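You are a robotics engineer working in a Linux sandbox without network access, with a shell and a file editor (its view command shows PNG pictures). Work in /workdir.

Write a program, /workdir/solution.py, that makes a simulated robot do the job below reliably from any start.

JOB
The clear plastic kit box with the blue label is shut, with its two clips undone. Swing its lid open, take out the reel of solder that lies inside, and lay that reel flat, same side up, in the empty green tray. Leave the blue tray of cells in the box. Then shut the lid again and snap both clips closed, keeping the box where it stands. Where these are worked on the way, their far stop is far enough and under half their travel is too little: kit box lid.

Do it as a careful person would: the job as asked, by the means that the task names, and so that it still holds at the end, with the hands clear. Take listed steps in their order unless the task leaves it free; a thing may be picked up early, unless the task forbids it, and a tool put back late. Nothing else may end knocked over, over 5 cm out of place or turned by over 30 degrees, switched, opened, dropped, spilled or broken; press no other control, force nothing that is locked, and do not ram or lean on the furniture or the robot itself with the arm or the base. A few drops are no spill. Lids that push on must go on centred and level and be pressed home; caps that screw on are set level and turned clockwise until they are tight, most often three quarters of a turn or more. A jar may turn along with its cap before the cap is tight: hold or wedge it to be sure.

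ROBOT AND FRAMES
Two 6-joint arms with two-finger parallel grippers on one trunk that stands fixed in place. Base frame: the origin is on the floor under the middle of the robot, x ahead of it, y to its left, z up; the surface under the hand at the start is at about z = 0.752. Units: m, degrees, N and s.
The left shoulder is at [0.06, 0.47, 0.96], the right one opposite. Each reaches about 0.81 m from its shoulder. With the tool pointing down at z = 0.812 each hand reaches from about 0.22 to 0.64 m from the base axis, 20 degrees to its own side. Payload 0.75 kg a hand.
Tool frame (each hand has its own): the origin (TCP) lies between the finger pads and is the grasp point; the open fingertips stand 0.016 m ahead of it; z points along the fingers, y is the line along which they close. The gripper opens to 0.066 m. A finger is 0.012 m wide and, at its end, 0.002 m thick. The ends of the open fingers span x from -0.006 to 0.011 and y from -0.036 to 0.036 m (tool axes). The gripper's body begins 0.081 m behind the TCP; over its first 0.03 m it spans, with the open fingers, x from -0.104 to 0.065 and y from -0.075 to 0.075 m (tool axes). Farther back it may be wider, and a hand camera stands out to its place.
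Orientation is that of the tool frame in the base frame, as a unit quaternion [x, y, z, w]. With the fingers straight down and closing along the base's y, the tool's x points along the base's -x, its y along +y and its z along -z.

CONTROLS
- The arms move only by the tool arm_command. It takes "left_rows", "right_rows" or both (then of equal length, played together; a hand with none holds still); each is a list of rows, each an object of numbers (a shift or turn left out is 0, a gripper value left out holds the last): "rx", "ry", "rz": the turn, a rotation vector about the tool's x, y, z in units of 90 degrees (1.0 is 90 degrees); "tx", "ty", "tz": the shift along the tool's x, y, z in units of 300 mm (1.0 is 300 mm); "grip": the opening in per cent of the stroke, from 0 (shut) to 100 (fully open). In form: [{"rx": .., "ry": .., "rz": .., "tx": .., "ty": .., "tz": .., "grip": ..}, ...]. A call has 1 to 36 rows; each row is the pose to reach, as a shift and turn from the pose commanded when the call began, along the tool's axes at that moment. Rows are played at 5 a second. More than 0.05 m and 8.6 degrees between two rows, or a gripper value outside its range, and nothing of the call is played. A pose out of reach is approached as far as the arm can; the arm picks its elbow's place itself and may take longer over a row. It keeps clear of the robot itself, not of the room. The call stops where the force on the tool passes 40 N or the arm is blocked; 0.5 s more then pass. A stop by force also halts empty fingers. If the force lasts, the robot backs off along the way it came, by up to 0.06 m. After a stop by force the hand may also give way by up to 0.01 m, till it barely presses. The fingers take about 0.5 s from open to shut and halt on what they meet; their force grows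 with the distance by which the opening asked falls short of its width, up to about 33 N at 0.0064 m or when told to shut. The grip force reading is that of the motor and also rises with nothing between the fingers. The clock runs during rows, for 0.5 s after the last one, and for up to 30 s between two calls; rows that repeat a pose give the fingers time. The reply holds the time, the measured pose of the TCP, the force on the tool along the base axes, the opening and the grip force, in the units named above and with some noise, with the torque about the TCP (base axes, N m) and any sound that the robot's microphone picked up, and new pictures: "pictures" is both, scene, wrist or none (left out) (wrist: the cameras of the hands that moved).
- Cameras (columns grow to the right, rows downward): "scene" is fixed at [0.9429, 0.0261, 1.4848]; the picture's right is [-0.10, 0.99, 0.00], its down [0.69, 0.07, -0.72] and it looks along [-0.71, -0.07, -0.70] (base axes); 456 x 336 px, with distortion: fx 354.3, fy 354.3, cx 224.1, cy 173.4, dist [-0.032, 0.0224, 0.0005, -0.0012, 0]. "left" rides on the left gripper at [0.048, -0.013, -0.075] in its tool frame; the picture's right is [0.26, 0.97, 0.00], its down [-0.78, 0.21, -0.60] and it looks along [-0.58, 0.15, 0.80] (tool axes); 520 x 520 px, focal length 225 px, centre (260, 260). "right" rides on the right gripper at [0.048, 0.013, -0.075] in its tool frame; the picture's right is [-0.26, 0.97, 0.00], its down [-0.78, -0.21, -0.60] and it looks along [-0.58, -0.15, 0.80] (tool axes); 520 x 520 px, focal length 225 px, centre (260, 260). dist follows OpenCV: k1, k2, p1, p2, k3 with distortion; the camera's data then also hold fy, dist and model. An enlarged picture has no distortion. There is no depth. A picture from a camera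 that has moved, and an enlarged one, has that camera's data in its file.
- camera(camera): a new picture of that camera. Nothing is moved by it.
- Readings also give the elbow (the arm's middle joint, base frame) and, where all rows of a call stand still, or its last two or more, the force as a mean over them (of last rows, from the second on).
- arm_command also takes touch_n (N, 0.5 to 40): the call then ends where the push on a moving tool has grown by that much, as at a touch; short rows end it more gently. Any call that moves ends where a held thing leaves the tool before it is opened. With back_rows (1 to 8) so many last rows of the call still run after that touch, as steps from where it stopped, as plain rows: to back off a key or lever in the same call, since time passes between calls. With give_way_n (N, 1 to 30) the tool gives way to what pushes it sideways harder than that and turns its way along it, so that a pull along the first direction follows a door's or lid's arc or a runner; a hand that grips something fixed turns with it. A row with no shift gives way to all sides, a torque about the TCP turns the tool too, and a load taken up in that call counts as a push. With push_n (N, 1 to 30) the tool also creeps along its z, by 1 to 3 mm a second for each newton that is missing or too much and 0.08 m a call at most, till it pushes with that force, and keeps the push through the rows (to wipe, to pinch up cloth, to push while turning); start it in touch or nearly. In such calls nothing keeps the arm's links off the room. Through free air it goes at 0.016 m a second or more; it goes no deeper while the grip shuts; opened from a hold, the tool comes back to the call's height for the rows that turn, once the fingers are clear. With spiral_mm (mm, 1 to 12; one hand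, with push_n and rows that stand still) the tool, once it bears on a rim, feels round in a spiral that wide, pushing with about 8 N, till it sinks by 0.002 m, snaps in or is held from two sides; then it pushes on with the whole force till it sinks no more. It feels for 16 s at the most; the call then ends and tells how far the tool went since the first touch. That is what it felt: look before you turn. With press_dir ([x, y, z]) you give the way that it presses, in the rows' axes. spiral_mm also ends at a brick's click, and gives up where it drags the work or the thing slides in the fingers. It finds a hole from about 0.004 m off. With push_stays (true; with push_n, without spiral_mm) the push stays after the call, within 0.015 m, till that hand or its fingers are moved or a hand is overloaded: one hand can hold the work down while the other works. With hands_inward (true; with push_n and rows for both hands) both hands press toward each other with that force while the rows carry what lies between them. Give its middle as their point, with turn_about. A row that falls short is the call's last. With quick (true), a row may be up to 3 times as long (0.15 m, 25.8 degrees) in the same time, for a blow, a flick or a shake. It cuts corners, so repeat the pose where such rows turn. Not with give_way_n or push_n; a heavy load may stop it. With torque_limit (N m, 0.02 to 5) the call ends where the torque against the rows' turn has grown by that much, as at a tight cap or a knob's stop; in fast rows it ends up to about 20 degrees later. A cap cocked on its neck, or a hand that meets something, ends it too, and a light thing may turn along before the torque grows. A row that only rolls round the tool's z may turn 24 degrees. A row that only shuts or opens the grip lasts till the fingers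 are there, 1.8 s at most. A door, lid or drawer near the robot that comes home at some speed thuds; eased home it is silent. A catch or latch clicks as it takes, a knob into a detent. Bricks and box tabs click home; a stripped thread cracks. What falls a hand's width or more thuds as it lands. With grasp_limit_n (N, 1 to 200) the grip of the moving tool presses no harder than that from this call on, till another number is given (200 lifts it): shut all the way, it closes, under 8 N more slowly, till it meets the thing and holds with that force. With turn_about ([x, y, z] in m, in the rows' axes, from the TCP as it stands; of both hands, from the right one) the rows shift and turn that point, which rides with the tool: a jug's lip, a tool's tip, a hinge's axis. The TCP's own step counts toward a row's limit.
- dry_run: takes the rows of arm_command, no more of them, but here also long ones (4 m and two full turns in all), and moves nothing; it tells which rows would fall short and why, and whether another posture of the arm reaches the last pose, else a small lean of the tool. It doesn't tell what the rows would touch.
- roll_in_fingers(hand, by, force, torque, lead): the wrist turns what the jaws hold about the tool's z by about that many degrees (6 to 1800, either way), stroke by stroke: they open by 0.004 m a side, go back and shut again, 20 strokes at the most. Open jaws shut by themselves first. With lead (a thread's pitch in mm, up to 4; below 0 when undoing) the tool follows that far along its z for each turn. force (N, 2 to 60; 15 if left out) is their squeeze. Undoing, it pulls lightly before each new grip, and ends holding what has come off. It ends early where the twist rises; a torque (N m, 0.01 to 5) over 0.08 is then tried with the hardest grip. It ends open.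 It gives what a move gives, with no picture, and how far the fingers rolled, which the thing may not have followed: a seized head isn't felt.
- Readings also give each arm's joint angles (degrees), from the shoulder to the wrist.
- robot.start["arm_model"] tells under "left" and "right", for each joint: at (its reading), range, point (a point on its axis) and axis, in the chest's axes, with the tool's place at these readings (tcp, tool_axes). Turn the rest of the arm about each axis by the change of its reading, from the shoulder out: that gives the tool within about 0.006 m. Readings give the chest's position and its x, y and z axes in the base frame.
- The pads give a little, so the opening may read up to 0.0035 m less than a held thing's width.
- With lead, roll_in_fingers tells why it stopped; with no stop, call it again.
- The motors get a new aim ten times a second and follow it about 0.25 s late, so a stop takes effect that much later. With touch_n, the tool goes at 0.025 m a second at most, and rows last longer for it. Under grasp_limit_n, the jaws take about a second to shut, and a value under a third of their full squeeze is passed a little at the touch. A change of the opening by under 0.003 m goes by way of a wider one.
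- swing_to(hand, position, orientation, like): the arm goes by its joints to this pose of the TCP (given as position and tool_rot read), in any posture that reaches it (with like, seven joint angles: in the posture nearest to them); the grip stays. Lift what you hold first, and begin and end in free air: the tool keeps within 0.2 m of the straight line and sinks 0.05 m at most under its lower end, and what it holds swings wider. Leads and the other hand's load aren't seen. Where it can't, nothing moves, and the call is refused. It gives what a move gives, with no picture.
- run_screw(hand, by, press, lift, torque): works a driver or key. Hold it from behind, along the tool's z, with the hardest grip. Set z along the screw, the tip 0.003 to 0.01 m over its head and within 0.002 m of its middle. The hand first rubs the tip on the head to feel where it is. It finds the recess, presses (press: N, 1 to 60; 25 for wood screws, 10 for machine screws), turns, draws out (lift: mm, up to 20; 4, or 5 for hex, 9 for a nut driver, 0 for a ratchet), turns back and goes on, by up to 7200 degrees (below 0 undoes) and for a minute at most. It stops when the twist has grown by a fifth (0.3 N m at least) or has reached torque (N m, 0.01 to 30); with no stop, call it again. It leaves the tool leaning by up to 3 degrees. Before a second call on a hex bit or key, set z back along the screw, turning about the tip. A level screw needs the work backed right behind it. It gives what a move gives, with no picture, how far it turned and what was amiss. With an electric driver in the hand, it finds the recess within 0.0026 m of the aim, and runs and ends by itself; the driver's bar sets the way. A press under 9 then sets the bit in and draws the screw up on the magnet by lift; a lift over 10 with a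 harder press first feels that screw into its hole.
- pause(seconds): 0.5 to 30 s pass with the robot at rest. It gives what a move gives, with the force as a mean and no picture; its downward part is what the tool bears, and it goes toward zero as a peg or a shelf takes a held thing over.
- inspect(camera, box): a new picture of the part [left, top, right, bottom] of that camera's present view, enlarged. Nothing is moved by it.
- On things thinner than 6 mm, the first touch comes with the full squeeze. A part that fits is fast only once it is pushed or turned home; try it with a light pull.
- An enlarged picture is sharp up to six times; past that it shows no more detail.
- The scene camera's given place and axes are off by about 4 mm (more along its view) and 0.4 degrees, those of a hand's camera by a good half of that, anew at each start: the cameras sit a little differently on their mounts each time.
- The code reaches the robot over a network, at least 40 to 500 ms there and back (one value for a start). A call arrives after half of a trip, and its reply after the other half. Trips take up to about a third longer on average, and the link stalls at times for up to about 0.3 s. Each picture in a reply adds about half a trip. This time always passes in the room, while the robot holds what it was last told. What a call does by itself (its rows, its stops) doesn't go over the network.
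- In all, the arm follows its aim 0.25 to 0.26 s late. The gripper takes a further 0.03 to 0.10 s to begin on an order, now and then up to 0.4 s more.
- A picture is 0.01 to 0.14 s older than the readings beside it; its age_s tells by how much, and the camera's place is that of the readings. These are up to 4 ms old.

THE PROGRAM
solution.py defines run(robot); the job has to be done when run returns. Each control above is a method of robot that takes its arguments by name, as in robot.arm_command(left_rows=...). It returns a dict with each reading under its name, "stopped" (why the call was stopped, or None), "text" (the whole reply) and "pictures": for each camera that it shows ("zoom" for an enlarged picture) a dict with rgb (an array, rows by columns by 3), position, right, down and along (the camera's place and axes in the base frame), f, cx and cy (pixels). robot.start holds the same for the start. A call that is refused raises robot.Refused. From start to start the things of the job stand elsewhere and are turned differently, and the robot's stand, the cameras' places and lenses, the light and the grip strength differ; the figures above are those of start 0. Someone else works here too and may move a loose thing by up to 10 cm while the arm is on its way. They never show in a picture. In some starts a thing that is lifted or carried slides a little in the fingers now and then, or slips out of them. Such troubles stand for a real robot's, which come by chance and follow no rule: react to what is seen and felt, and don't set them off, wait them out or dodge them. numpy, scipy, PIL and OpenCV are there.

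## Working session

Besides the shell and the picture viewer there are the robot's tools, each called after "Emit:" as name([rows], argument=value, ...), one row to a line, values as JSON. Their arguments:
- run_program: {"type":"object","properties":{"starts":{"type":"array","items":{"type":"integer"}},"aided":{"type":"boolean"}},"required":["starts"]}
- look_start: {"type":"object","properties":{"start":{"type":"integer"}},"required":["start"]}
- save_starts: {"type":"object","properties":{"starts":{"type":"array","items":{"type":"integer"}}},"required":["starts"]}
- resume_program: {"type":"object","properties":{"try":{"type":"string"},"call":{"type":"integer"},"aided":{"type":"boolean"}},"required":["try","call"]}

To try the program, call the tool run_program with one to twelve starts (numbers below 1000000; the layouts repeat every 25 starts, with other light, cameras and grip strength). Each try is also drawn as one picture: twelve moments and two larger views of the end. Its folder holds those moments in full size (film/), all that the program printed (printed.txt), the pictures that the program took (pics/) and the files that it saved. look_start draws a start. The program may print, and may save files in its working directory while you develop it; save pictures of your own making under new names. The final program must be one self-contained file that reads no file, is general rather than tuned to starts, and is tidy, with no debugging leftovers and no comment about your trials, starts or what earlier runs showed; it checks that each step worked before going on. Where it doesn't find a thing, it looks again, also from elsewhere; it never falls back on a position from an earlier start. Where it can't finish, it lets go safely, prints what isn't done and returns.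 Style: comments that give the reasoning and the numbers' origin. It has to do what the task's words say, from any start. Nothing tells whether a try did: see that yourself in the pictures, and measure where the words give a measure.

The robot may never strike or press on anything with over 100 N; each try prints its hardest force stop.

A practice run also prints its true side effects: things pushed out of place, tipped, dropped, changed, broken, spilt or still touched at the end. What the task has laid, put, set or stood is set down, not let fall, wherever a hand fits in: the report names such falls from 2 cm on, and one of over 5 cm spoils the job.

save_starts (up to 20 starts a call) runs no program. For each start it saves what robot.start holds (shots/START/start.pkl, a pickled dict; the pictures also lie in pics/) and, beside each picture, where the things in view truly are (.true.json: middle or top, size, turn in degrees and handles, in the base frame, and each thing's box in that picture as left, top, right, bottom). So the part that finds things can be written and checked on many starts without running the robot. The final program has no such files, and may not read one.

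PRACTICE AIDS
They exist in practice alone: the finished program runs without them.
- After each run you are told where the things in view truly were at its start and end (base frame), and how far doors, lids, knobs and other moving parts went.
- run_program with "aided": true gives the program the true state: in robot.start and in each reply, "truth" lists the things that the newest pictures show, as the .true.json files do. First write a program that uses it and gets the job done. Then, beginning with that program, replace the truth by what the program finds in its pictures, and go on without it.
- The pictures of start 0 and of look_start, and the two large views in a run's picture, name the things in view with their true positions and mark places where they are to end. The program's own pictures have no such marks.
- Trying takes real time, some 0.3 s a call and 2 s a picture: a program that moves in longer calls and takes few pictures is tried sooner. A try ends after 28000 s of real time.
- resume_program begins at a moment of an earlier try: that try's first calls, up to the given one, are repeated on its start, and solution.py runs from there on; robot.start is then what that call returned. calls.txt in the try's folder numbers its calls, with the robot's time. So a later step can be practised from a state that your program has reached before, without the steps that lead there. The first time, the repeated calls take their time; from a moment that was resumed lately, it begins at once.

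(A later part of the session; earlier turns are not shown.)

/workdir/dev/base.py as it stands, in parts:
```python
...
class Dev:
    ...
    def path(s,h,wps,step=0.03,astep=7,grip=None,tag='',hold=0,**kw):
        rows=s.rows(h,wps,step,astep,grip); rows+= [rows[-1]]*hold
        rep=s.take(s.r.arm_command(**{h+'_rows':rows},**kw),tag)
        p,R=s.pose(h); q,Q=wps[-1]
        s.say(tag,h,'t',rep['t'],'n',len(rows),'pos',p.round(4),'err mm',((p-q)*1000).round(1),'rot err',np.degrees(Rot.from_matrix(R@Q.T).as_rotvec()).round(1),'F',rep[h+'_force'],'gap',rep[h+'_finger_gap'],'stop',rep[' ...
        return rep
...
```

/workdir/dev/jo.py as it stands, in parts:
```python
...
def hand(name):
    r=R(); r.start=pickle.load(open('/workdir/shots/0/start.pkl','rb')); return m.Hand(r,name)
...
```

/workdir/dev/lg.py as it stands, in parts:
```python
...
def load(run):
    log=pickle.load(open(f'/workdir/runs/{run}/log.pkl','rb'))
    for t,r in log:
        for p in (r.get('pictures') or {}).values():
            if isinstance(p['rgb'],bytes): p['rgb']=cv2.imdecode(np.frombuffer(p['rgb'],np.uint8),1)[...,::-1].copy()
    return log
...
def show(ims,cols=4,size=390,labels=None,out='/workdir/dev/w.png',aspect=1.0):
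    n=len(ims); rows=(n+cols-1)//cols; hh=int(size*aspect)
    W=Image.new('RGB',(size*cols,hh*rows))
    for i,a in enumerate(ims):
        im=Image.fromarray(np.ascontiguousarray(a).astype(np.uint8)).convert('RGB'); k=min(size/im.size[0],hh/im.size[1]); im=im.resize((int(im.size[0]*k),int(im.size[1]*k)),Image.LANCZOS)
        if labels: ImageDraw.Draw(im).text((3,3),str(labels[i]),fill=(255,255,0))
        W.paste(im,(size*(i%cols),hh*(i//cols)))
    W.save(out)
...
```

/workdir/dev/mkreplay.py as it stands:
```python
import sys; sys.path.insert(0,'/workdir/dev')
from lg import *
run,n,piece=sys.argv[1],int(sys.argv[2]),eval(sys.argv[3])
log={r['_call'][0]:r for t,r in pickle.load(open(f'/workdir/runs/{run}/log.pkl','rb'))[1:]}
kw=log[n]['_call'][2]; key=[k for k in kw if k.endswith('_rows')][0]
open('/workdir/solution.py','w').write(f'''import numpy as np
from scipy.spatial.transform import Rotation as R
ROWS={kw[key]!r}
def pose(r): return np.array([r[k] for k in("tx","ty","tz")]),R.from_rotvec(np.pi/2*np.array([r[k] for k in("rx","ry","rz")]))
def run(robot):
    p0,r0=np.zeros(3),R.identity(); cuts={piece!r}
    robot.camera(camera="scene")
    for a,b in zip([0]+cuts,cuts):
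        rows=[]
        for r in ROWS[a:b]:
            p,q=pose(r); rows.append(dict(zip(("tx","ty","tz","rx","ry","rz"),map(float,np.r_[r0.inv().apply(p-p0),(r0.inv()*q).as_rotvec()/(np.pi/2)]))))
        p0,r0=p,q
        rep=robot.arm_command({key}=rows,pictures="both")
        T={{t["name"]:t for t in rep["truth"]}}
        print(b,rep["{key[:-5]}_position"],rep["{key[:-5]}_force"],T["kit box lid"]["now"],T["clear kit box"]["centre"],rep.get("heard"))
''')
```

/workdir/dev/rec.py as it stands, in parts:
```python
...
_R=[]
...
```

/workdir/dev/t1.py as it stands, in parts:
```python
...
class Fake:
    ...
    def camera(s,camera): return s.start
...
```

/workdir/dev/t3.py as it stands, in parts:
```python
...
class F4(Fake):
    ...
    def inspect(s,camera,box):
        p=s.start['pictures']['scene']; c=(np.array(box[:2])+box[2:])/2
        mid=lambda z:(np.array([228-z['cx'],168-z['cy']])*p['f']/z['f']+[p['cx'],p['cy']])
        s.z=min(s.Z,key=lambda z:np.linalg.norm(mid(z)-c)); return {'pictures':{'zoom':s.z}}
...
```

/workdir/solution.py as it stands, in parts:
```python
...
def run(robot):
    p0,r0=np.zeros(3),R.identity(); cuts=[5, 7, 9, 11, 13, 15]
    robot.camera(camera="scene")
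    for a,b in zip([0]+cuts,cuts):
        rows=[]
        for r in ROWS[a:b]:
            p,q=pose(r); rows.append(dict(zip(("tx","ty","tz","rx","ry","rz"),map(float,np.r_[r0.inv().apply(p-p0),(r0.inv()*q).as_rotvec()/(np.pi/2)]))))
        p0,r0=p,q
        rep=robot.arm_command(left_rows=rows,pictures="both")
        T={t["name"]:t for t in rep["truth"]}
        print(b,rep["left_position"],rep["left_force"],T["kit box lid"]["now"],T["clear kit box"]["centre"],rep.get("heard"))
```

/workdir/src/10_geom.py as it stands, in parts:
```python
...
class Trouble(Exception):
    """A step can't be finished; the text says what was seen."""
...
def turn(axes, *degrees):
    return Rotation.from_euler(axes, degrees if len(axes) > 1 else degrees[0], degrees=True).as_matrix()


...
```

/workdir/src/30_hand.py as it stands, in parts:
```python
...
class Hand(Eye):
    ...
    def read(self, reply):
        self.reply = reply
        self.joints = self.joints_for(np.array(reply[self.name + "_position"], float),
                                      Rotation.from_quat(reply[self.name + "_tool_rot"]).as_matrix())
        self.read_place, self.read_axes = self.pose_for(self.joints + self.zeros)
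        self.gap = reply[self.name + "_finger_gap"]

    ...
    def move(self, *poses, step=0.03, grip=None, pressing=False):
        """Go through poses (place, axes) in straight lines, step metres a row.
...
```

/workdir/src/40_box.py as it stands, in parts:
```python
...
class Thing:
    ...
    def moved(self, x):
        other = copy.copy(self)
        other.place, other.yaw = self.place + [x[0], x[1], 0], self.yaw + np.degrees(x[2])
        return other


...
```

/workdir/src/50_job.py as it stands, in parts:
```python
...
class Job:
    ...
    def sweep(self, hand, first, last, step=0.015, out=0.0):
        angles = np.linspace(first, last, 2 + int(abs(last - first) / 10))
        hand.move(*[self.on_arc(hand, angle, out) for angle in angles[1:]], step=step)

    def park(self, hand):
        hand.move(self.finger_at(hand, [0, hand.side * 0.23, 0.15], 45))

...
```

View /workdir/dev/w.png

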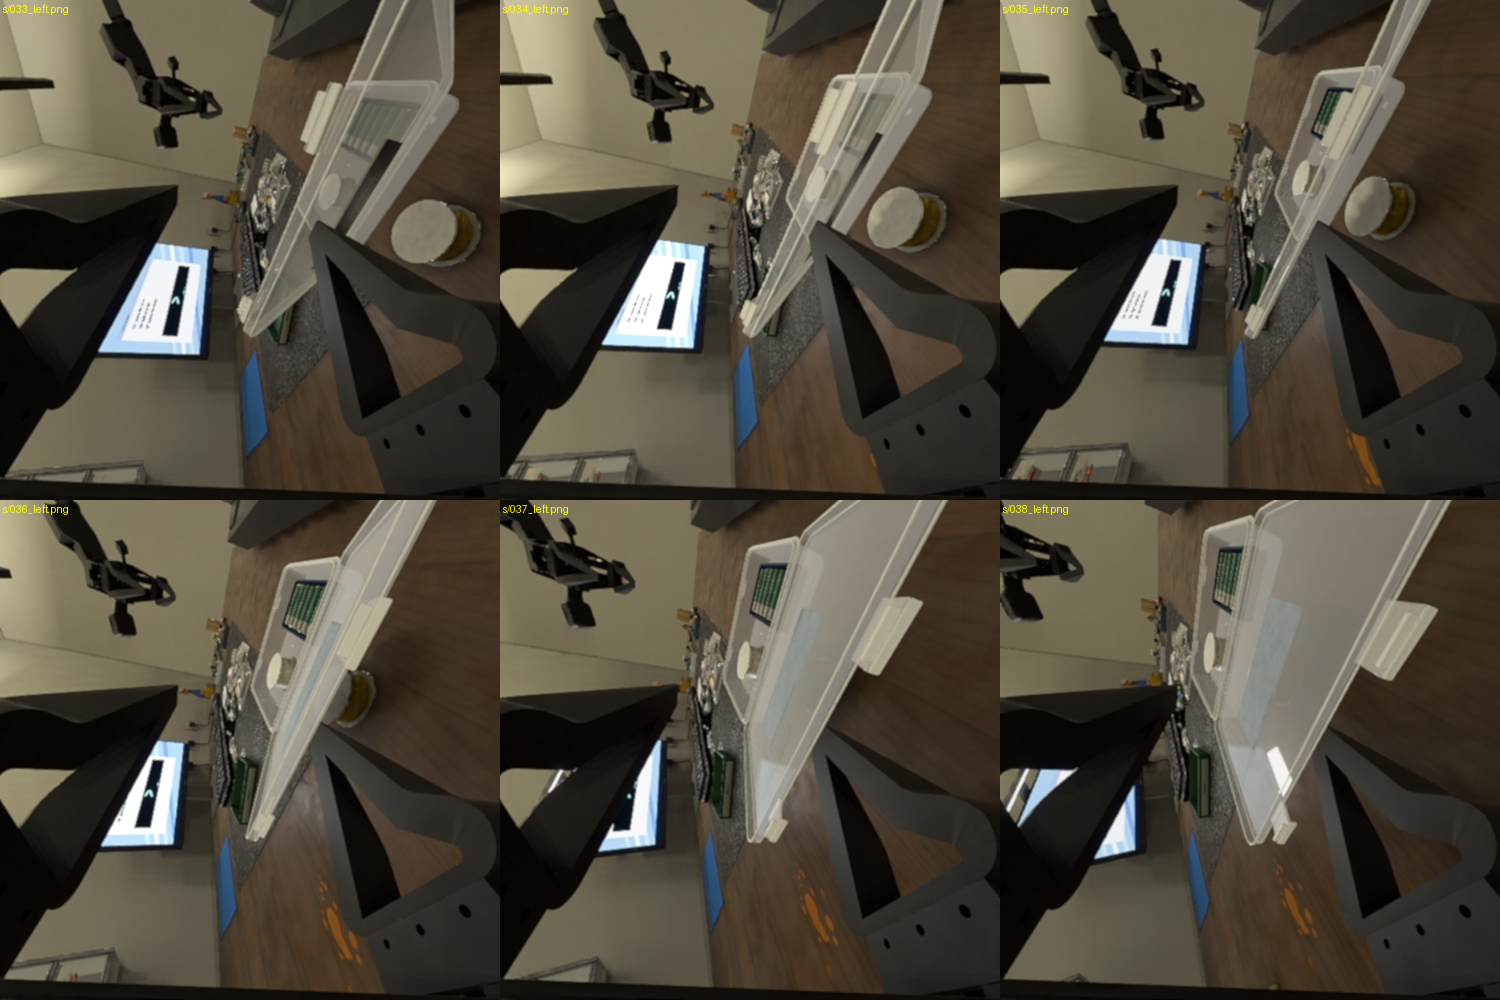

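```bash
cd /workdir && python3 dev/mkreplay.py 026_start31 25 '[11,15]'
```

```text
(no output)
```

Emit:
resume_program(try="026_start31", call=24, aided=true)

```text
start 31: the program ran to its end; ended at 45 s after 3 calls; force stops 0; side effects: kit box lid is still touched; picture: runs/029_start31/film.png
truly, at the start (base frame, m): kit box lid middle [0.324, -0.042, 0.791], turned to -0.0 degrees (shut 0.0, open 186.0); reel of solder middle [0.36, -0.05, 0.766], turned -90.0 degrees; parts tray top [0.618, -0.05, 0.754], turned -151.0 degrees; left kit box clip middle [0.278, -0.133, 0.786], turned to 80.0 degrees (shut 0.0, open 80.0); yellow wire reel middle [0.33, 0.1, 0.763], turned -90.0 degrees; fresh alkaline cell middle [0.275, -0.008, 0.761], turned 0.0 degrees; clear kit box middle [0.325, -0.041, 0.769], turned 0.0 degrees; fresh alkaline cell middle [0.275, -0.025, 0.761], turned 0.0 degrees; fresh alkaline cell middle [0.275, -0.042, 0.761], turned 0.0 degrees; fresh alkaline cell middle [0.275, -0.059, 0.761], turned 0.0 degrees; tray of fresh cells middle [0.275, -0.05, 0.76], turned 0.0 degrees; fresh alkaline cell middle [0.275, -0.076, 0.761], turned 0.0 degrees; fresh alkaline cell middle [0.275, -0.093, 0.761], turned 0.0 degrees; parts tray middle [0.618, -0.05, 0.764], turned -151.0 degrees; sealed controller board pack middle [0.486, -0.309, 0.76], turned 0.0 degrees; sealed button pack middle [0.602, -0.154, 0.755], turned 0.0 degrees
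truly, at the end (base frame, m): kit box lid middle [0.324, 0.114, 0.784], turned to 176.6 degrees (shut 0.0, open 186.0); reel of solder middle [0.361, -0.06, 0.766], turned -90.0 degrees; parts tray top [0.618, -0.05, 0.754], turned -151.0 degrees; right kit box clip middle [0.37, 0.205, 0.795], turned to 80.0 degrees (shut 0.0, open 80.0); left kit box clip middle [0.276, 0.204, 0.794], turned to 80.0 degrees (shut 0.0, open 80.0); yellow wire reel middle [0.33, 0.1, 0.763], turned -90.0 degrees; fresh alkaline cell middle [0.275, -0.014, 0.761], turned 0.0 degrees; fresh alkaline cell middle [0.275, -0.031, 0.761], turned 0.0 degrees; clear kit box middle [0.326, -0.052, 0.769], turned 0.0 degrees; fresh alkaline cell middle [0.275, -0.049, 0.761], turned 1.0 degrees; tray of fresh cells middle [0.276, -0.06, 0.76], turned 0.0 degrees; sealed controller board pack middle [0.486, -0.309, 0.76], turned 0.0 degrees; fresh alkaline cell middle [0.276, -0.066, 0.761], turned 1.0 degrees; fresh alkaline cell middle [0.276, -0.1, 0.761], turned 1.0 degrees; fresh alkaline cell middle [0.276, -0.083, 0.761], turned 1.0 degrees; sealed character display pack middle [0.429, -0.414, 0.761], turned 0.0 degrees
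truly, parts that move: kit box lid turns from 0 (shut) to 186 (open) degrees: -0 at the start, -0 to 176.6 on the way, 176.6 at the end; left kit box clip turns from 0 (shut) to 80 (open) degrees: 80 at the start, 80 to 80 on the way, 80 at the end; right kit box clip turns from 0 (shut) to 80 (open) degrees: 80 at the start, 80 to 80 on the way, 80 at the end
11 [0.3275, 0.1929, 0.8769] [2.9, -2.3, 4.7] 159.8 [0.326, -0.052, 0.769] None
15 [0.331, 0.194, 0.8326] [-8.1, 4.2, 6.7] 176.0 [0.326, -0.052, 0.769] None
```

```bash
cd /workdir && ls runs/027_start31/film runs/027_start31; python3 - <<'E'
import sys; sys.path.insert(0,'/workdir/dev')
from rc import *
from scipy.spatial.transform import Rotation as R
for run,n in(('026_start31',25),('025_start30',24)):
    log={r['_call'][0]:r for t,r in pickle.load(open(f'/workdir/runs/{run}/log.pkl','rb'))[1:]}
    rows=log[n]['_call'][2]['left_rows']; r0=log[n-1]; A=R.from_quat(r0['left_tool_rot']).as_matrix()
    for r in rows: print(np.round(300*A@[r['tx'],r['ty'],r['tz']],1),np.round(90*np.array([r['rx'],r['ry'],r['rz']]),1))
E
```

```text
runs/027_start31:
calls.txt
film
film.png
pics
printed.txt
solution.py

runs/027_start31/film:
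00_0s.png
01_8s.png
02_8s.png
03_14s.png
04_20s.png
05_26s.png
06_26s.png
07_34s.png
08_39s.png
09_43s.png
10_43s.png
11_43s.png
[ -4.2   3.9 -18. ] [-1.2  0.5 -2. ]
[ -3.2  14.3 -25.8] [-1.4  0.5 -2.1]
[ -2.2  24.6 -33.5] [-1.7  0.5 -2.2]
[ -2.3  33.7 -40.6] [-1.6  0.5 -2.3]
[ -2.3  42.9 -47.7] [-1.6  0.5 -2.3]
[ -2.4  50.8 -56.1] [-1.5  0.4 -2.3]
[ -2.5  58.7 -64.4] [-1.5  0.4 -2.3]
[ -2.6  65.2 -74. ] [-1.4  0.4 -2.3]
[ -2.7  71.7 -83.5] [-1.4  0.3 -2.3]
[ -2.4  75.3 -95.5] [-4.1  0.2 -2.3]
[  -2.6   78.9 -105.7] [-6.2  0.3 -2.3]
[  -4.6   78.5 -116.6] [-9.3  0.6 -2.8]
[   1.    78.1 -125.2] [-12.    0.5  -1.9]
[   0.9   77.3 -136.8] [-15.3   0.6  -1.9]
[   0.8   76.5 -148.3] [-18.5   0.6  -1.9]
[ -4.5   3.8 -17.9] [-1.3  0.6 -1.9]
[ -4.5  13.4 -25.1] [-1.4  0.7 -1.8]
[ -4.4  22.9 -32.2] [-1.5  0.8 -1.8]
[ -4.7  32.1 -39.6] [-1.6  0.8 -1.8]
[ -5.   41.2 -46.9] [-1.6  0.8 -1.8]
[ -5.4  49.1 -55.6] [-1.6  0.8 -1.7]
[ -5.7  57.1 -64.4] [-1.6  0.8 -1.7]
[ -6.1  63.5 -74.2] [-1.6  0.8 -1.7]
[ -6.4  70.  -84. ] [-1.7  0.8 -1.7]
[ -6.4  73.9 -96.1] [-4.4  0.9 -1.7]
[  -6.7   77.6 -106.4] [-6.6  1.  -1.6]
[  -8.7   77.5 -117.2] [-9.6  1.5 -2.1]
[  -3.1   77.3 -125.8] [-12.3   1.5  -1.1]
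[  -3.3   76.8 -137.2] [-15.5   1.7  -1. ]
[  -3.5   76.2 -148.6] [-18.8   1.9  -1. ]
```

```bash
cd /workdir && python3 dev/mkreplay.py 026_start31 25 '[15]' && python3 - <<'E'
s=open('/workdir/solution.py').read()
s=s.replace('    robot.camera(camera="scene")\n','''    robot.camera(camera="scene")
    A=R.from_quat(robot.start["left_tool_rot"]).as_matrix()
    for r,a in zip(ROWS,np.radians(np.linspace(116,178,15))):
        d=np.interp(np.degrees(a),[150,175],[-0.012,0])*np.array([0,-np.cos(a),np.sin(a)])@A/0.3
        for k,v in zip(("tx","ty","tz"),d): r[k]+=v
''')
open('/workdir/solution.py','w').write(s)
E
```

```text
(no output)
```

Emit:
resume_program(try="026_start31", call=24, aided=true)

```text
start 31: the program ran to its end; ended at 43 s after 2 calls; force stops 0; side effects: none; picture: runs/030_start31/film.png
truly, at the start (base frame, m): kit box lid middle [0.324, -0.042, 0.791], turned to -0.0 degrees (shut 0.0, open 186.0); reel of solder middle [0.36, -0.05, 0.766], turned -90.0 degrees; parts tray top [0.618, -0.05, 0.754], turned -151.0 degrees; left kit box clip middle [0.278, -0.133, 0.786], turned to 80.0 degrees (shut 0.0, open 80.0); yellow wire reel middle [0.33, 0.1, 0.763], turned -90.0 degrees; fresh alkaline cell middle [0.275, -0.008, 0.761], turned 0.0 degrees; clear kit box middle [0.325, -0.041, 0.769], turned 0.0 degrees; fresh alkaline cell middle [0.275, -0.025, 0.761], turned 0.0 degrees; fresh alkaline cell middle [0.275, -0.042, 0.761], turned 0.0 degrees; fresh alkaline cell middle [0.275, -0.059, 0.761], turned 0.0 degrees; tray of fresh cells middle [0.275, -0.05, 0.76], turned 0.0 degrees; fresh alkaline cell middle [0.275, -0.076, 0.761], turned 0.0 degrees; fresh alkaline cell middle [0.275, -0.093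, 0.761], turned 0.0 degrees; parts tray middle [0.618, -0.05, 0.764], turned -151.0 degrees; sealed controller board pack middle [0.486, -0.309, 0.76], turned 0.0 degrees; sealed button pack middle [0.602, -0.154, 0.755], turned 0.0 degrees
truly, at the end (base frame, m): kit box lid middle [0.323, 0.098, 0.778], turned to 181.1 degrees (shut 0.0, open 186.0); reel of solder middle [0.362, -0.072, 0.766], turned -89.0 degrees; parts tray top [0.618, -0.05, 0.754], turned -151.0 degrees; right kit box clip middle [0.368, 0.191, 0.781], turned to 80.0 degrees (shut 0.0, open 80.0); left kit box clip middle [0.274, 0.189, 0.78], turned to 80.0 degrees (shut 0.0, open 80.0); yellow wire reel middle [0.33, 0.1, 0.763], turned -90.0 degrees; fresh alkaline cell middle [0.275, -0.027, 0.761], turned 1.0 degrees; fresh alkaline cell middle [0.276, -0.042, 0.761], turned 1.0 degrees; fresh alkaline cell middle [0.276, -0.057, 0.761], turned 1.0 degrees; clear kit box middle [0.326, -0.067, 0.769], turned 1.0 degrees; fresh alkaline cell middle [0.277, -0.105, 0.761], turned 1.0 degrees; sealed controller board pack middle [0.486, -0.309, 0.76], turned 0.0 degrees; fresh alkaline cell middle [0.276, -0.071, 0.761], turned 1.0 degrees; fresh alkaline cell middle [0.277, -0.088, 0.761], turned 1.0 degrees; tray of fresh cells middle [0.277, -0.075, 0.76], turned 1.0 degrees; sealed character display pack middle [0.429, -0.414, 0.761], turned 0.0 degrees
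truly, parts that move: kit box lid turns from 0 (shut) to 186 (open) degrees: -0 at the start, -0 to 181.1 on the way, 181.1 at the end; left kit box clip turns from 0 (shut) to 80 (open) degrees: 80 at the start, 80 to 80 on the way, 80 at the end; right kit box clip turns from 0 (shut) to 80 (open) degrees: 80 at the start, 80 to 80 on the way, 80 at the end
15 [0.3302, 0.1935, 0.8327] [-6.9, 3.3, 6.5] 181.1 [0.326, -0.067, 0.769] None
```

```bash
cd /workdir && python3 - <<'E'
s=open('/workdir/solution.py').read()
s=s.replace('cuts=[15]','cuts=[3,6,9]').replace('pictures="both")','pictures="scene"); robot.inspect(camera="left",box=[250,170,400,320])').replace('    A=R.from','    robot.inspect(camera="left",box=[250,170,400,320])\n    A=R.from')
open('/workdir/solution.py','w').write(s)
E
```

```text
(no output)
```

Emit:
resume_program(try="026_start31", call=24, aided=true)

```text
start 31: the program ran to its end; ended at 46 s after 8 calls; force stops 0; side effects: kit box lid is still touched; picture: runs/031_start31/film.png
truly, at the start (base frame, m): kit box lid middle [0.324, -0.042, 0.791], turned to -0.0 degrees (shut 0.0, open 186.0); reel of solder middle [0.36, -0.05, 0.766], turned -90.0 degrees; parts tray top [0.618, -0.05, 0.754], turned -151.0 degrees; left kit box clip middle [0.278, -0.133, 0.786], turned to 80.0 degrees (shut 0.0, open 80.0); yellow wire reel middle [0.33, 0.1, 0.763], turned -90.0 degrees; fresh alkaline cell middle [0.275, -0.008, 0.761], turned 0.0 degrees; clear kit box middle [0.325, -0.041, 0.769], turned 0.0 degrees; fresh alkaline cell middle [0.275, -0.025, 0.761], turned 0.0 degrees; fresh alkaline cell middle [0.275, -0.042, 0.761], turned 0.0 degrees; fresh alkaline cell middle [0.275, -0.059,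 0.761], turned 0.0 degrees; tray of fresh cells middle [0.275, -0.05, 0.76], turned 0.0 degrees; fresh alkaline cell middle [0.275, -0.076, 0.761], turned 0.0 degrees; fresh alkaline cell middle [0.275, -0.093, 0.761], turned 0.0 degrees; parts tray middle [0.618, -0.05, 0.764], turned -151.0 degrees; sealed controller board pack middle [0.486, -0.309, 0.76], turned 0.0 degrees; sealed button pack middle [0.602, -0.154, 0.755], turned 0.0 degrees
truly, at the end (base frame, m): kit box lid middle [0.324, 0.115, 0.823], turned to 148.7 degrees (shut 0.0, open 186.0); reel of solder middle [0.36, -0.05, 0.766], turned -90.0 degrees; parts tray top [0.618, -0.05, 0.754], turned -151.0 degrees; right kit box clip middle [0.37, 0.191, 0.875], turned to 80.0 degrees (shut 0.0, open 80.0); left kit box clip middle [0.276, 0.191, 0.874], turned to 80.0 degrees (shut 0.0, open 80.0); yellow wire reel middle [0.33, 0.1, 0.763], turned -90.0 degrees; fresh alkaline cell middle [0.275, -0.008, 0.761], turned 0.0 degrees; fresh alkaline cell middle [0.275, -0.025, 0.761], turned 0.0 degrees; clear kit box middle [0.325, -0.041, 0.769], turned 0.0 degrees; fresh alkaline cell middle [0.275, -0.042, 0.761], turned 0.0 degrees; tray of fresh cells middle [0.275, -0.05, 0.76], turned 0.0 degrees; fresh alkaline cell middle [0.275, -0.059, 0.761], turned 0.0 degrees; sealed controller board pack middle [0.486, -0.309, 0.76], turned 0.0 degrees; fresh alkaline cell middle [0.275, -0.093, 0.761], turned 0.0 degrees; sealed character display pack middle [0.429, -0.414, 0.761], turned 0.0 degrees; fresh alkaline cell middle [0.275, -0.076, 0.761], turned 0.0 degrees
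truly, parts that move: kit box lid turns from 0 (shut) to 186 (open) degrees: -0 at the start, -0 to 148.7 on the way, 148.7 at the end; left kit box clip turns from 0 (shut) to 80 (open) degrees: 80 at the start, 80 to 80 on the way, 80 at the end; right kit box clip turns from 0 (shut) to 80 (open) degrees: 80 at the start, 80 to 80 on the way, 80 at the end
3 [0.3273, 0.1341, 0.9399] [2.3, -3.1, 5.6] 122.3 [0.325, -0.041, 0.769] None
6 [0.329, 0.1584, 0.9177] [1.8, -2.4, 5.9] 135.8 [0.325, -0.041, 0.769] None
9 [0.3293, 0.1775, 0.8937] [3.3, -2.7, 5.8] 148.5 [0.325, -0.041, 0.769] None
```

```bash
cd /workdir && python3 - <<'E'
import sys; sys.path.insert(0,'/workdir/dev')
from lg import *
f=sorted(glob.glob('/workdir/runs/031_start31/pics/*zoom*.png'))[-4:]+sorted(glob.glob('/workdir/runs/031_start31/pics/*scene.png'))[-4:]
show([np.array(Image.open(x).convert('RGB')) for x in f],cols=4,size=400,labels=[x[-14:] for x in f])
E
```

```text
(no output)
```

View /workdir/dev/w.png

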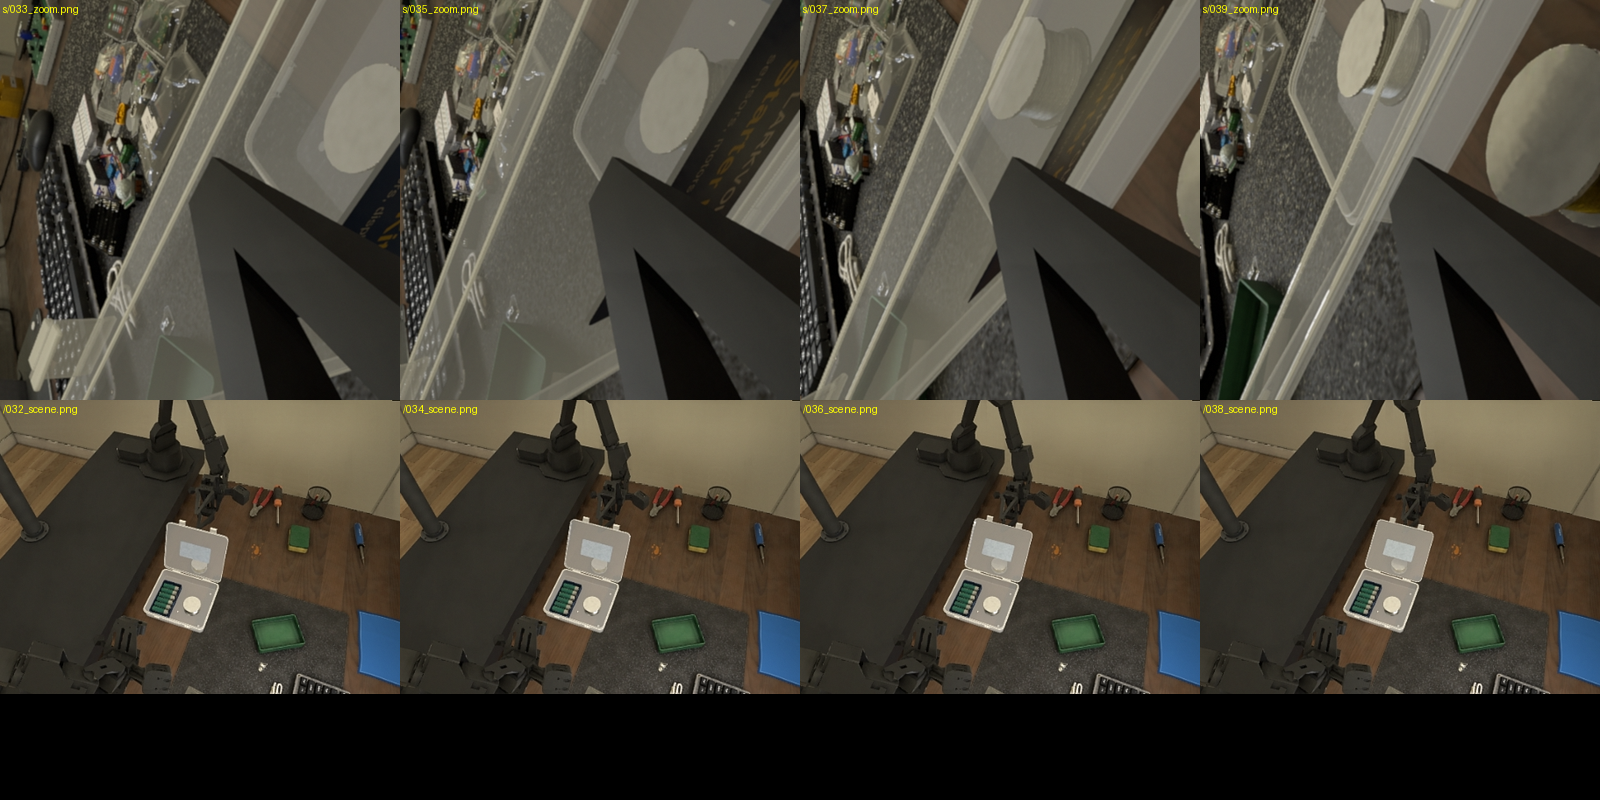

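```bash
cd /workdir && cat > dev/hook6.py <<'E'
def _low(self):
    left=self.left; self.park(self.right); R=_R[0]; R._r.camera(camera='scene')
    base=Job.on_arc; var=[None]
    def arc(hand,angle,out=0.0):
        p,A=base(self,hand,angle,out); t=FINGERTIP+[0,hand.side*FULL_GAP/2,0]; tip=p+A@t
        v=var[0]
        if v=='roll': A=A@turn('z',10)
        if v=='yaw': A=turn('z',-15)@A
        if v=='both': A=turn('z',-12)@A@turn('z',8)
        return tip-A@t,A
    self.on_arc=arc; res={}
    def where(): 
        T={t['name']:t for t in left.reply['truth']}; return np.array(T['clear kit box']['centre']),T['clear kit box']['yaw'],T['kit box lid']['now']
    self.robot.camera(camera='scene'); left.move(arc(left,116)); c,yw,_=where(); rng=np.random.default_rng(1)
    for i in range(_N):
        var[0]=_V[i%len(_V)]; left.move(arc(left,116),step=0.008)
        for name,a,b in(('down',116,178+rng.uniform(-2,2)),('up',178,116)):
            self.sweep(left,a,b,step=0.008 if var[0]=='slow' else 0.015); c2,y2,ang=where(); d=np.linalg.norm(c2-c)
            res.setdefault((var[0],name),[]).append(round(1000*d))
            if d>0.0015: self.box=self.box.moved([*(c2-c)[:2],np.radians(y2-yw)]); c,yw=c2,y2
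            if name=='down' and ang>179:
                left.move(arc(left,186,0.04),step=0.008); left.move(arc(left,189),step=0.008); self.sweep(left,189,178)
    for k in res: print(k,len(res[k]),[v for v in res[k] if v>1])
    raise Trouble('test')
_N=100; _V=['plain','roll','yaw','both']
Job.lower_lid=_low; Job.let_go=lambda s,h:None
E
cat src/*.py dev/rec.py dev/hook6.py > solution.py; python3 -c "import solution"
```

```text
(no output)
```

Emit:
run_program(starts=[31,30], aided=true)

```text
start 31: the program ran to its end; ended at 1019 s after 330 calls; force stops 0; side effects: kit box lid is still touched; picture: runs/032_start31/film.png
truly, at the start (base frame, m): kit box lid middle [0.324, -0.042, 0.791], turned to -0.0 degrees (shut 0.0, open 186.0); reel of solder middle [0.36, -0.05, 0.766], turned -90.0 degrees; parts tray top [0.618, -0.05, 0.754], turned -151.0 degrees; left kit box clip middle [0.278, -0.133, 0.786], turned to 80.0 degrees (shut 0.0, open 80.0); yellow wire reel middle [0.33, 0.1, 0.763], turned -90.0 degrees; fresh alkaline cell middle [0.275, -0.008, 0.761], turned 0.0 degrees; clear kit box middle [0.325, -0.041, 0.769], turned 0.0 degrees; fresh alkaline cell middle [0.275, -0.025, 0.761], turned 0.0 degrees; fresh alkaline cell middle [0.275, -0.042, 0.761], turned 0.0 degrees; fresh alkaline cell middle [0.275, -0.059, 0.761], turned 0.0 degrees; tray of fresh cells middle [0.275, -0.05, 0.76], turned 0.0 degrees; fresh alkaline cell middle [0.275, -0.076, 0.761], turned 0.0 degrees; fresh alkaline cell middle [0.275, -0.093, 0.761], turned 0.0 degrees; parts tray middle [0.618, -0.05, 0.764], turned -151.0 degrees; sealed controller board pack middle [0.486, -0.309, 0.76], turned 0.0 degrees; sealed button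 pack middle [0.602, -0.154, 0.755], turned 0.0 degrees
truly, at the end (base frame, m): kit box lid middle [0.315, 0.055, 0.859], turned to 113.1 degrees (shut 0.0, open 186.0); reel of solder middle [0.356, -0.071, 0.766], turned -87.0 degrees; parts tray top [0.618, -0.05, 0.754], turned -151.0 degrees; left kit box clip middle [0.265, 0.084, 0.944], turned to 80.0 degrees (shut 0.0, open 80.0); yellow wire reel middle [0.33, 0.1, 0.763], turned -90.0 degrees; fresh alkaline cell middle [0.266, -0.031, 0.761], turned 3.0 degrees; fresh alkaline cell middle [0.267, -0.045, 0.761], turned 3.0 degrees; clear kit box middle [0.322, -0.065, 0.769], turned 3.0 degrees; fresh alkaline cell middle [0.267, -0.059, 0.761], turned 3.0 degrees; fresh alkaline cell middle [0.268, -0.073, 0.761], turned 3.0 degrees; tray of fresh cells middle [0.269, -0.076, 0.76], turned 3.0 degrees; fresh alkaline cell middle [0.269, -0.087, 0.761], turned 3.0 degrees; sealed controller board pack middle [0.486, -0.309, 0.76], turned 0.0 degrees; fresh alkaline cell middle [0.27, -0.104, 0.761], turned 3.0 degrees; sealed character display pack middle [0.429, -0.414, 0.761], turned 0.0 degrees; ultrasonic sensor middle [0.496, -0.359, 0.759], turned -103.0 degrees
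truly, parts that move: kit box lid turns from 0 (shut) to 186 (open) degrees: -0 at the start, -0 to 181.3 on the way, 113.1 at the end; left kit box clip turns from 0 (shut) to 80 (open) degrees: 80 at the start, 80 to 80 on the way, 80 at the end; right kit box clip turns from 0 (shut) to 80 (open) degrees: 80 at the start, 80 to 80 on the way, 80 at the end
('plain', 'down') 25 [17]
('plain', 'up') 25 [2]
('roll', 'down') 25 []
('roll', 'up') 25 []
('yaw', 'down') 25 []
('yaw', 'up') 25 [2]
('both', 'down') 25 []
('both', 'up') 25 [2]
Stopped: test. Not done: open the lid, lay the reel in the tray, shut the lid, snap the clips.

start 30: the program ran to its end; ended at 945 s after 326 calls; force stops 0; side effects: kit box lid is still touched; picture: runs/032_start30/film.png
truly, at the start (base frame, m): kit box lid middle [0.324, -0.042, 0.791], turned to -0.0 degrees (shut 0.0, open 186.0); reel of solder middle [0.36, -0.05, 0.766], turned -90.0 degrees; parts tray top [0.543, -0.021, 0.754], turned -103.0 degrees; right kit box clip middle [0.372, -0.133, 0.787], turned to 80.0 degrees (shut 0.0, open 80.0); left kit box clip middle [0.278, -0.133, 0.786], turned to 80.0 degrees (shut 0.0, open 80.0); fresh alkaline cell middle [0.275, -0.008, 0.761], turned 0.0 degrees; yellow wire reel middle [0.33, 0.1, 0.763], turned -90.0 degrees; fresh alkaline cell middle [0.275, -0.025, 0.761], turned 0.0 degrees; fresh alkaline cell middle [0.275, -0.042, 0.761], turned 0.0 degrees; clear kit box middle [0.325, -0.041, 0.769], turned 0.0 degrees; fresh alkaline cell middle [0.275, -0.059, 0.761], turned 0.0 degrees; tray of fresh cells middle [0.275, -0.05, 0.76], turned 0.0 degrees; fresh alkaline cell middle [0.275, -0.076, 0.761], turned 0.0 degrees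; fresh alkaline cell middle [0.275, -0.093, 0.761], turned 0.0 degrees; sealed controller board pack middle [0.486, -0.309, 0.76], turned 0.0 degrees; sealed character display pack middle [0.429, -0.414, 0.761], turned 0.0 degrees
truly, at the end (base frame, m): kit box lid middle [0.322, 0.075, 0.859], turned to 113.7 degrees (shut 0.0, open 186.0); reel of solder middle [0.357, -0.054, 0.766], turned -90.0 degrees; parts tray top [0.543, -0.021, 0.754], turned -103.0 degrees; left kit box clip middle [0.274, 0.108, 0.944], turned to 80.0 degrees (shut 0.0, open 80.0); yellow wire reel middle [0.33, 0.1, 0.763], turned -90.0 degrees; fresh alkaline cell middle [0.27, -0.011, 0.761], turned 0.0 degrees; fresh alkaline cell middle [0.27, -0.028, 0.761], turned 0.0 degrees; clear kit box middle [0.323, -0.046, 0.769], turned 0.0 degrees; fresh alkaline cell middle [0.27, -0.045, 0.761], turned 0.0 degrees; tray of fresh cells middle [0.27, -0.054, 0.76], turned 0.0 degrees; fresh alkaline cell middle [0.27, -0.062, 0.761], turned 0.0 degrees; sealed controller board pack middle [0.486, -0.309, 0.76], turned 0.0 degrees; fresh alkaline cell middle [0.27, -0.079, 0.761], turned 0.0 degrees; fresh alkaline cell middle [0.269, -0.096, 0.761], turned 0.0 degrees; sealed character display pack middle [0.429, -0.414, 0.761], turned 0.0 degrees; ultrasonic sensor middle [0.496, -0.359, 0.759], turned -103.0 degrees
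truly, parts that move: kit box lid turns from 0 (shut) to 186 (open) degrees: -0 at the start, -0 to 175.7 on the way, 113.7 at the end; right kit box clip turns from 0 (shut) to 80 (open) degrees: 80 at the start, 80 to 80 on the way, 80 at the end; left kit box clip turns from 0 (shut) to 80 (open) degrees: 80 at the start, 80 to 80 on the way, 80 at the end
('plain', 'down') 25 []
('plain', 'up') 25 []
('roll', 'down') 25 [2]
('roll', 'up') 25 [2]
('yaw', 'down') 25 []
('yaw', 'up') 25 []
('both', 'down') 25 []
('both', 'up') 25 []
Stopped: test. Not done: open the lid, lay the reel in the tray, shut the lid, snap the clips.
```

```bash
cd /workdir && sed -i "s/^_N=100; _V=.*/_N=240; _V=['plain','roll']/; s/var\[0\]=_V\[i%len(_V)\]; left.move(arc(left,116),step=0.008)/var[0]=_V[i\/\/10%len(_V)]; i%10 or left.move(arc(left,116),step=0.008)/" dev/hook6.py && cat src/*.py dev/rec.py dev/hook6.py > solution.py; python3 -c "import solution"; sed -i 's/^_R=\[\]/_R=[]/' dev/rec.py
```

```text
(no output)
```

Emit:
run_program(starts=[31,2,29], aided=true)

```text
start 31: the program ran to its end; ended at 1930 s after 534 calls; force stops 0; side effects: kit box lid is still touched; picture: runs/033_start31/film.png
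truly, at the start (base frame, m): kit box lid middle [0.324, -0.042, 0.791], turned to -0.0 degrees (shut 0.0, open 186.0); reel of solder middle [0.36, -0.05, 0.766], turned -90.0 degrees; parts tray top [0.618, -0.05, 0.754], turned -151.0 degrees; left kit box clip middle [0.278, -0.133, 0.786], turned to 80.0 degrees (shut 0.0, open 80.0); yellow wire reel middle [0.33, 0.1, 0.763], turned -90.0 degrees; fresh alkaline cell middle [0.275, -0.008, 0.761], turned 0.0 degrees; clear kit box middle [0.325, -0.041, 0.769], turned 0.0 degrees; fresh alkaline cell middle [0.275, -0.025, 0.761], turned 0.0 degrees; fresh alkaline cell middle [0.275, -0.042, 0.761], turned 0.0 degrees; fresh alkaline cell middle [0.275, -0.059, 0.761], turned 0.0 degrees; tray of fresh cells middle [0.275, -0.05, 0.76], turned 0.0 degrees; fresh alkaline cell middle [0.275, -0.076, 0.761], turned 0.0 degrees; fresh alkaline cell middle [0.275, -0.093, 0.761], turned 0.0 degrees; parts tray middle [0.618, -0.05, 0.764], turned -151.0 degrees; sealed controller board pack middle [0.486, -0.309, 0.76], turned 0.0 degrees; sealed button pack middle [0.602, -0.154, 0.755], turned 0.0 degrees
truly, at the end (base frame, m): kit box lid middle [0.317, 0.052, 0.859], turned to 113.8 degrees (shut 0.0, open 186.0); reel of solder middle [0.354, -0.077, 0.766], turned -89.0 degrees; parts tray top [0.618, -0.05, 0.754], turned -151.0 degrees; left kit box clip middle [0.268, 0.083, 0.943], turned to 80.0 degrees (shut 0.0, open 80.0); yellow wire reel middle [0.33, 0.1, 0.763], turned -90.0 degrees; fresh alkaline cell middle [0.261, -0.029, 0.761], turned 2.0 degrees; fresh alkaline cell middle [0.262, -0.047, 0.761], turned 2.0 degrees; clear kit box middle [0.321, -0.07, 0.769], turned 1.0 degrees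; fresh alkaline cell middle [0.263, -0.062, 0.761], turned 2.0 degrees; fresh alkaline cell middle [0.263, -0.076, 0.761], turned 2.0 degrees; tray of fresh cells middle [0.264, -0.079, 0.76], turned 2.0 degrees; fresh alkaline cell middle [0.264, -0.09, 0.761], turned 2.0 degrees; sealed controller board pack middle [0.486, -0.309, 0.76], turned 0.0 degrees; fresh alkaline cell middle [0.265, -0.104, 0.761], turned 2.0 degrees; sealed character display pack middle [0.429, -0.414, 0.761], turned 0.0 degrees; ultrasonic sensor middle [0.496, -0.359, 0.759], turned -103.0 degrees
truly, parts that move: kit box lid turns from 0 (shut) to 186 (open) degrees: -0 at the start, -0 to 181.3 on the way, 113.8 at the end; left kit box clip turns from 0 (shut) to 80 (open) degrees: 80 at the start, 80 to 80 on the way, 80 at the end; right kit box clip turns from 0 (shut) to 80 (open) degrees: 80 at the start, 80 to 80 on the way, 80 at the end
('plain', 'down') 120 [16, 2, 2]
('plain', 'up') 120 [2, 2, 2]
('roll', 'down') 120 [2]
('roll', 'up') 120 []
Stopped: test. Not done: open the lid, lay the reel in the tray, shut the lid, snap the clips.

start 2: the program ran to its end; ended at 1955 s after 530 calls; force stops 0; side effects: kit box lid is still touched; picture: runs/033_start2/film.png
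truly, at the start (base frame, m): kit box lid middle [0.374, 0.008, 0.791], turned to -0.0 degrees (shut 0.0, open 186.0); reel of solder middle [0.41, 0.0, 0.766], turned -90.0 degrees; parts tray top [0.613, 0.089, 0.754], turned -27.0 degrees; left kit box clip middle [0.328, -0.083, 0.786], turned to 80.0 degrees (shut 0.0, open 80.0); yellow wire reel middle [0.38, 0.15, 0.763], turned -90.0 degrees; fresh alkaline cell middle [0.325, 0.042, 0.761], turned 0.0 degrees; fresh alkaline cell middle [0.325, 0.025, 0.761], turned 0.0 degrees; fresh alkaline cell middle [0.325, -0.043, 0.761], turned 0.0 degrees; fresh alkaline cell middle [0.325, 0.008, 0.761], turned 0.0 degrees; fresh alkaline cell middle [0.325, -0.026, 0.761], turned 0.0 degrees; clear kit box middle [0.375, 0.009, 0.769], turned 0.0 degrees; fresh alkaline cell middle [0.325, -0.009, 0.761], turned 0.0 degrees; tray of fresh cells middle [0.325, 0.0, 0.76], turned 0.0 degrees; sealed controller board pack middle [0.536, -0.259, 0.76], turned 0.0 degrees; sealed character display pack middle [0.479, -0.364, 0.761], turned 0.0 degrees; ultrasonic sensor middle [0.546, -0.309, 0.759], turned -103.0 degrees
truly, at the end (base frame, m): kit box lid middle [0.369, 0.121, 0.858], turned to 114.0 degrees (shut 0.0, open 186.0); reel of solder middle [0.404, -0.009, 0.766], turned -90.0 degrees; parts tray top [0.613, 0.089, 0.754], turned -27.0 degrees; left kit box clip middle [0.321, 0.154, 0.943], turned to 80.0 degrees (shut 0.0, open 80.0); yellow wire reel middle [0.38, 0.15, 0.763], turned -90.0 degrees; fresh alkaline cell middle [0.313, 0.034, 0.761], turned 0.0 degrees; fresh alkaline cell middle [0.313, 0.017, 0.761], turned 0.0 degrees; clear kit box middle [0.371, 0.0, 0.769], turned 0.0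 degrees; fresh alkaline cell middle [0.313, 0.0, 0.761], turned 0.0 degrees; tray of fresh cells middle [0.314, -0.009, 0.76], turned 0.0 degrees; fresh alkaline cell middle [0.313, -0.017, 0.761], turned 0.0 degrees; sealed controller board pack middle [0.536, -0.259, 0.76], turned 0.0 degrees; fresh alkaline cell middle [0.314, -0.034, 0.761], turned 0.0 degrees; fresh alkaline cell middle [0.314, -0.051, 0.761], turned 0.0 degrees; sealed character display pack middle [0.479, -0.364, 0.761], turned 0.0 degrees; ultrasonic sensor middle [0.546, -0.309, 0.759], turned -103.0 degrees
truly, parts that move: kit box lid turns from 0 (shut) to 186 (open) degrees: -0 at the start, -0 to 176.6 on the way, 114 at the end; left kit box clip turns from 0 (shut) to 80 (open) degrees: 80 at the start, 80 to 80 on the way, 80 at the end; right kit box clip turns from 0 (shut) to 80 (open) degrees: 80 at the start, 80 to 80 on the way, 80 at the end
('plain', 'down') 120 []
('plain', 'up') 120 [2, 2]
('roll', 'down') 120 [2]
('roll', 'up') 120 [2]
Stopped: test. Not done: open the lid, lay the reel in the tray, shut the lid, snap the clips.

start 29: the program ran to its end; ended at 1821 s after 530 calls; force stops 0; side effects: kit box lid is still touched; picture: runs/033_start29/film.png
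truly, at the start (base frame, m): kit box lid middle [0.324, 0.108, 0.791], turned to -0.0 degrees (shut 0.0, open 186.0); reel of solder middle [0.36, 0.1, 0.766], turned -90.0 degrees; parts tray top [0.609, 0.189, 0.754], turned -80.0 degrees; fresh alkaline cell middle [0.275, 0.057, 0.761], turned 0.0 degrees; fresh alkaline cell middle [0.275, 0.074, 0.761], turned 0.0 degrees; fresh alkaline cell middle [0.275, 0.091, 0.761], turned 0.0 degrees; fresh alkaline cell middle [0.275, 0.108, 0.761], turned 0.0 degrees; clear kit box middle [0.325, 0.109, 0.769], turned 0.0 degrees; tray of fresh cells middle [0.275, 0.1, 0.76], turned 0.0 degrees; fresh alkaline cell middle [0.275, 0.125, 0.761], turned 0.0 degrees; fresh alkaline cell middle [0.275, 0.142, 0.761], turned 0.0 degrees; sealed controller board pack middle [0.486, -0.159, 0.76], turned 0.0 degrees; yellow wire reel middle [0.33, 0.25, 0.763], turned -90.0 degrees; sealed character display pack middle [0.429, -0.264, 0.761], turned 0.0 degrees; ultrasonic sensor middle [0.496, -0.209, 0.759], turned -103.0 degrees; sealed diode pack middle [0.503, -0.249, 0.758], turned 0.0 degrees
truly, at the end (base frame, m): kit box lid middle [0.321, 0.222, 0.859], turned to 113.4 degrees (shut 0.0, open 186.0); reel of solder middle [0.355, 0.092, 0.766], turned -90.0 degrees; parts tray top [0.609, 0.189, 0.754], turned -80.0 degrees; left kit box clip middle [0.273, 0.254, 0.944], turned to 80.0 degrees (shut 0.0, open 80.0); yellow wire reel middle [0.33, 0.25, 0.763], turned -90.0 degrees; fresh alkaline cell middle [0.265, 0.135, 0.761], turned 0.0 degrees; fresh alkaline cell middle [0.265, 0.118, 0.761], turned 0.0 degrees; clear kit box middle [0.321, 0.101, 0.769], turned 0.0 degrees; fresh alkaline cell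 middle [0.265, 0.101, 0.761], turned 0.0 degrees; tray of fresh cells middle [0.265, 0.092, 0.76], turned 0.0 degrees; fresh alkaline cell middle [0.265, 0.084, 0.761], turned 0.0 degrees; fresh alkaline cell middle [0.265, 0.067, 0.761], turned 0.0 degrees; sealed controller board pack middle [0.486, -0.159, 0.76], turned 0.0 degrees; fresh alkaline cell middle [0.265, 0.05, 0.761], turned 0.0 degrees; sealed character display pack middle [0.429, -0.264, 0.761], turned 0.0 degrees; ultrasonic sensor middle [0.496, -0.209, 0.759], turned -103.0 degrees
truly, parts that move: kit box lid turns from 0 (shut) to 186 (open) degrees: -0 at the start, -0 to 175.9 on the way, 113.4 at the end; right kit box clip turns from 0 (shut) to 80 (open) degrees: 80 at the start, 80 to 80 on the way, 80 at the end; left kit box clip turns from 0 (shut) to 80 (open) degrees: 80 at the start, 80 to 80 on the way, 80 at the end
('plain', 'down') 120 [2, 2, 2]
('plain', 'up') 120 []
('roll', 'down') 120 [2]
('roll', 'up') 120 []
Stopped: test. Not done: open the lid, lay the reel in the tray, shut the lid, snap the clips.
```

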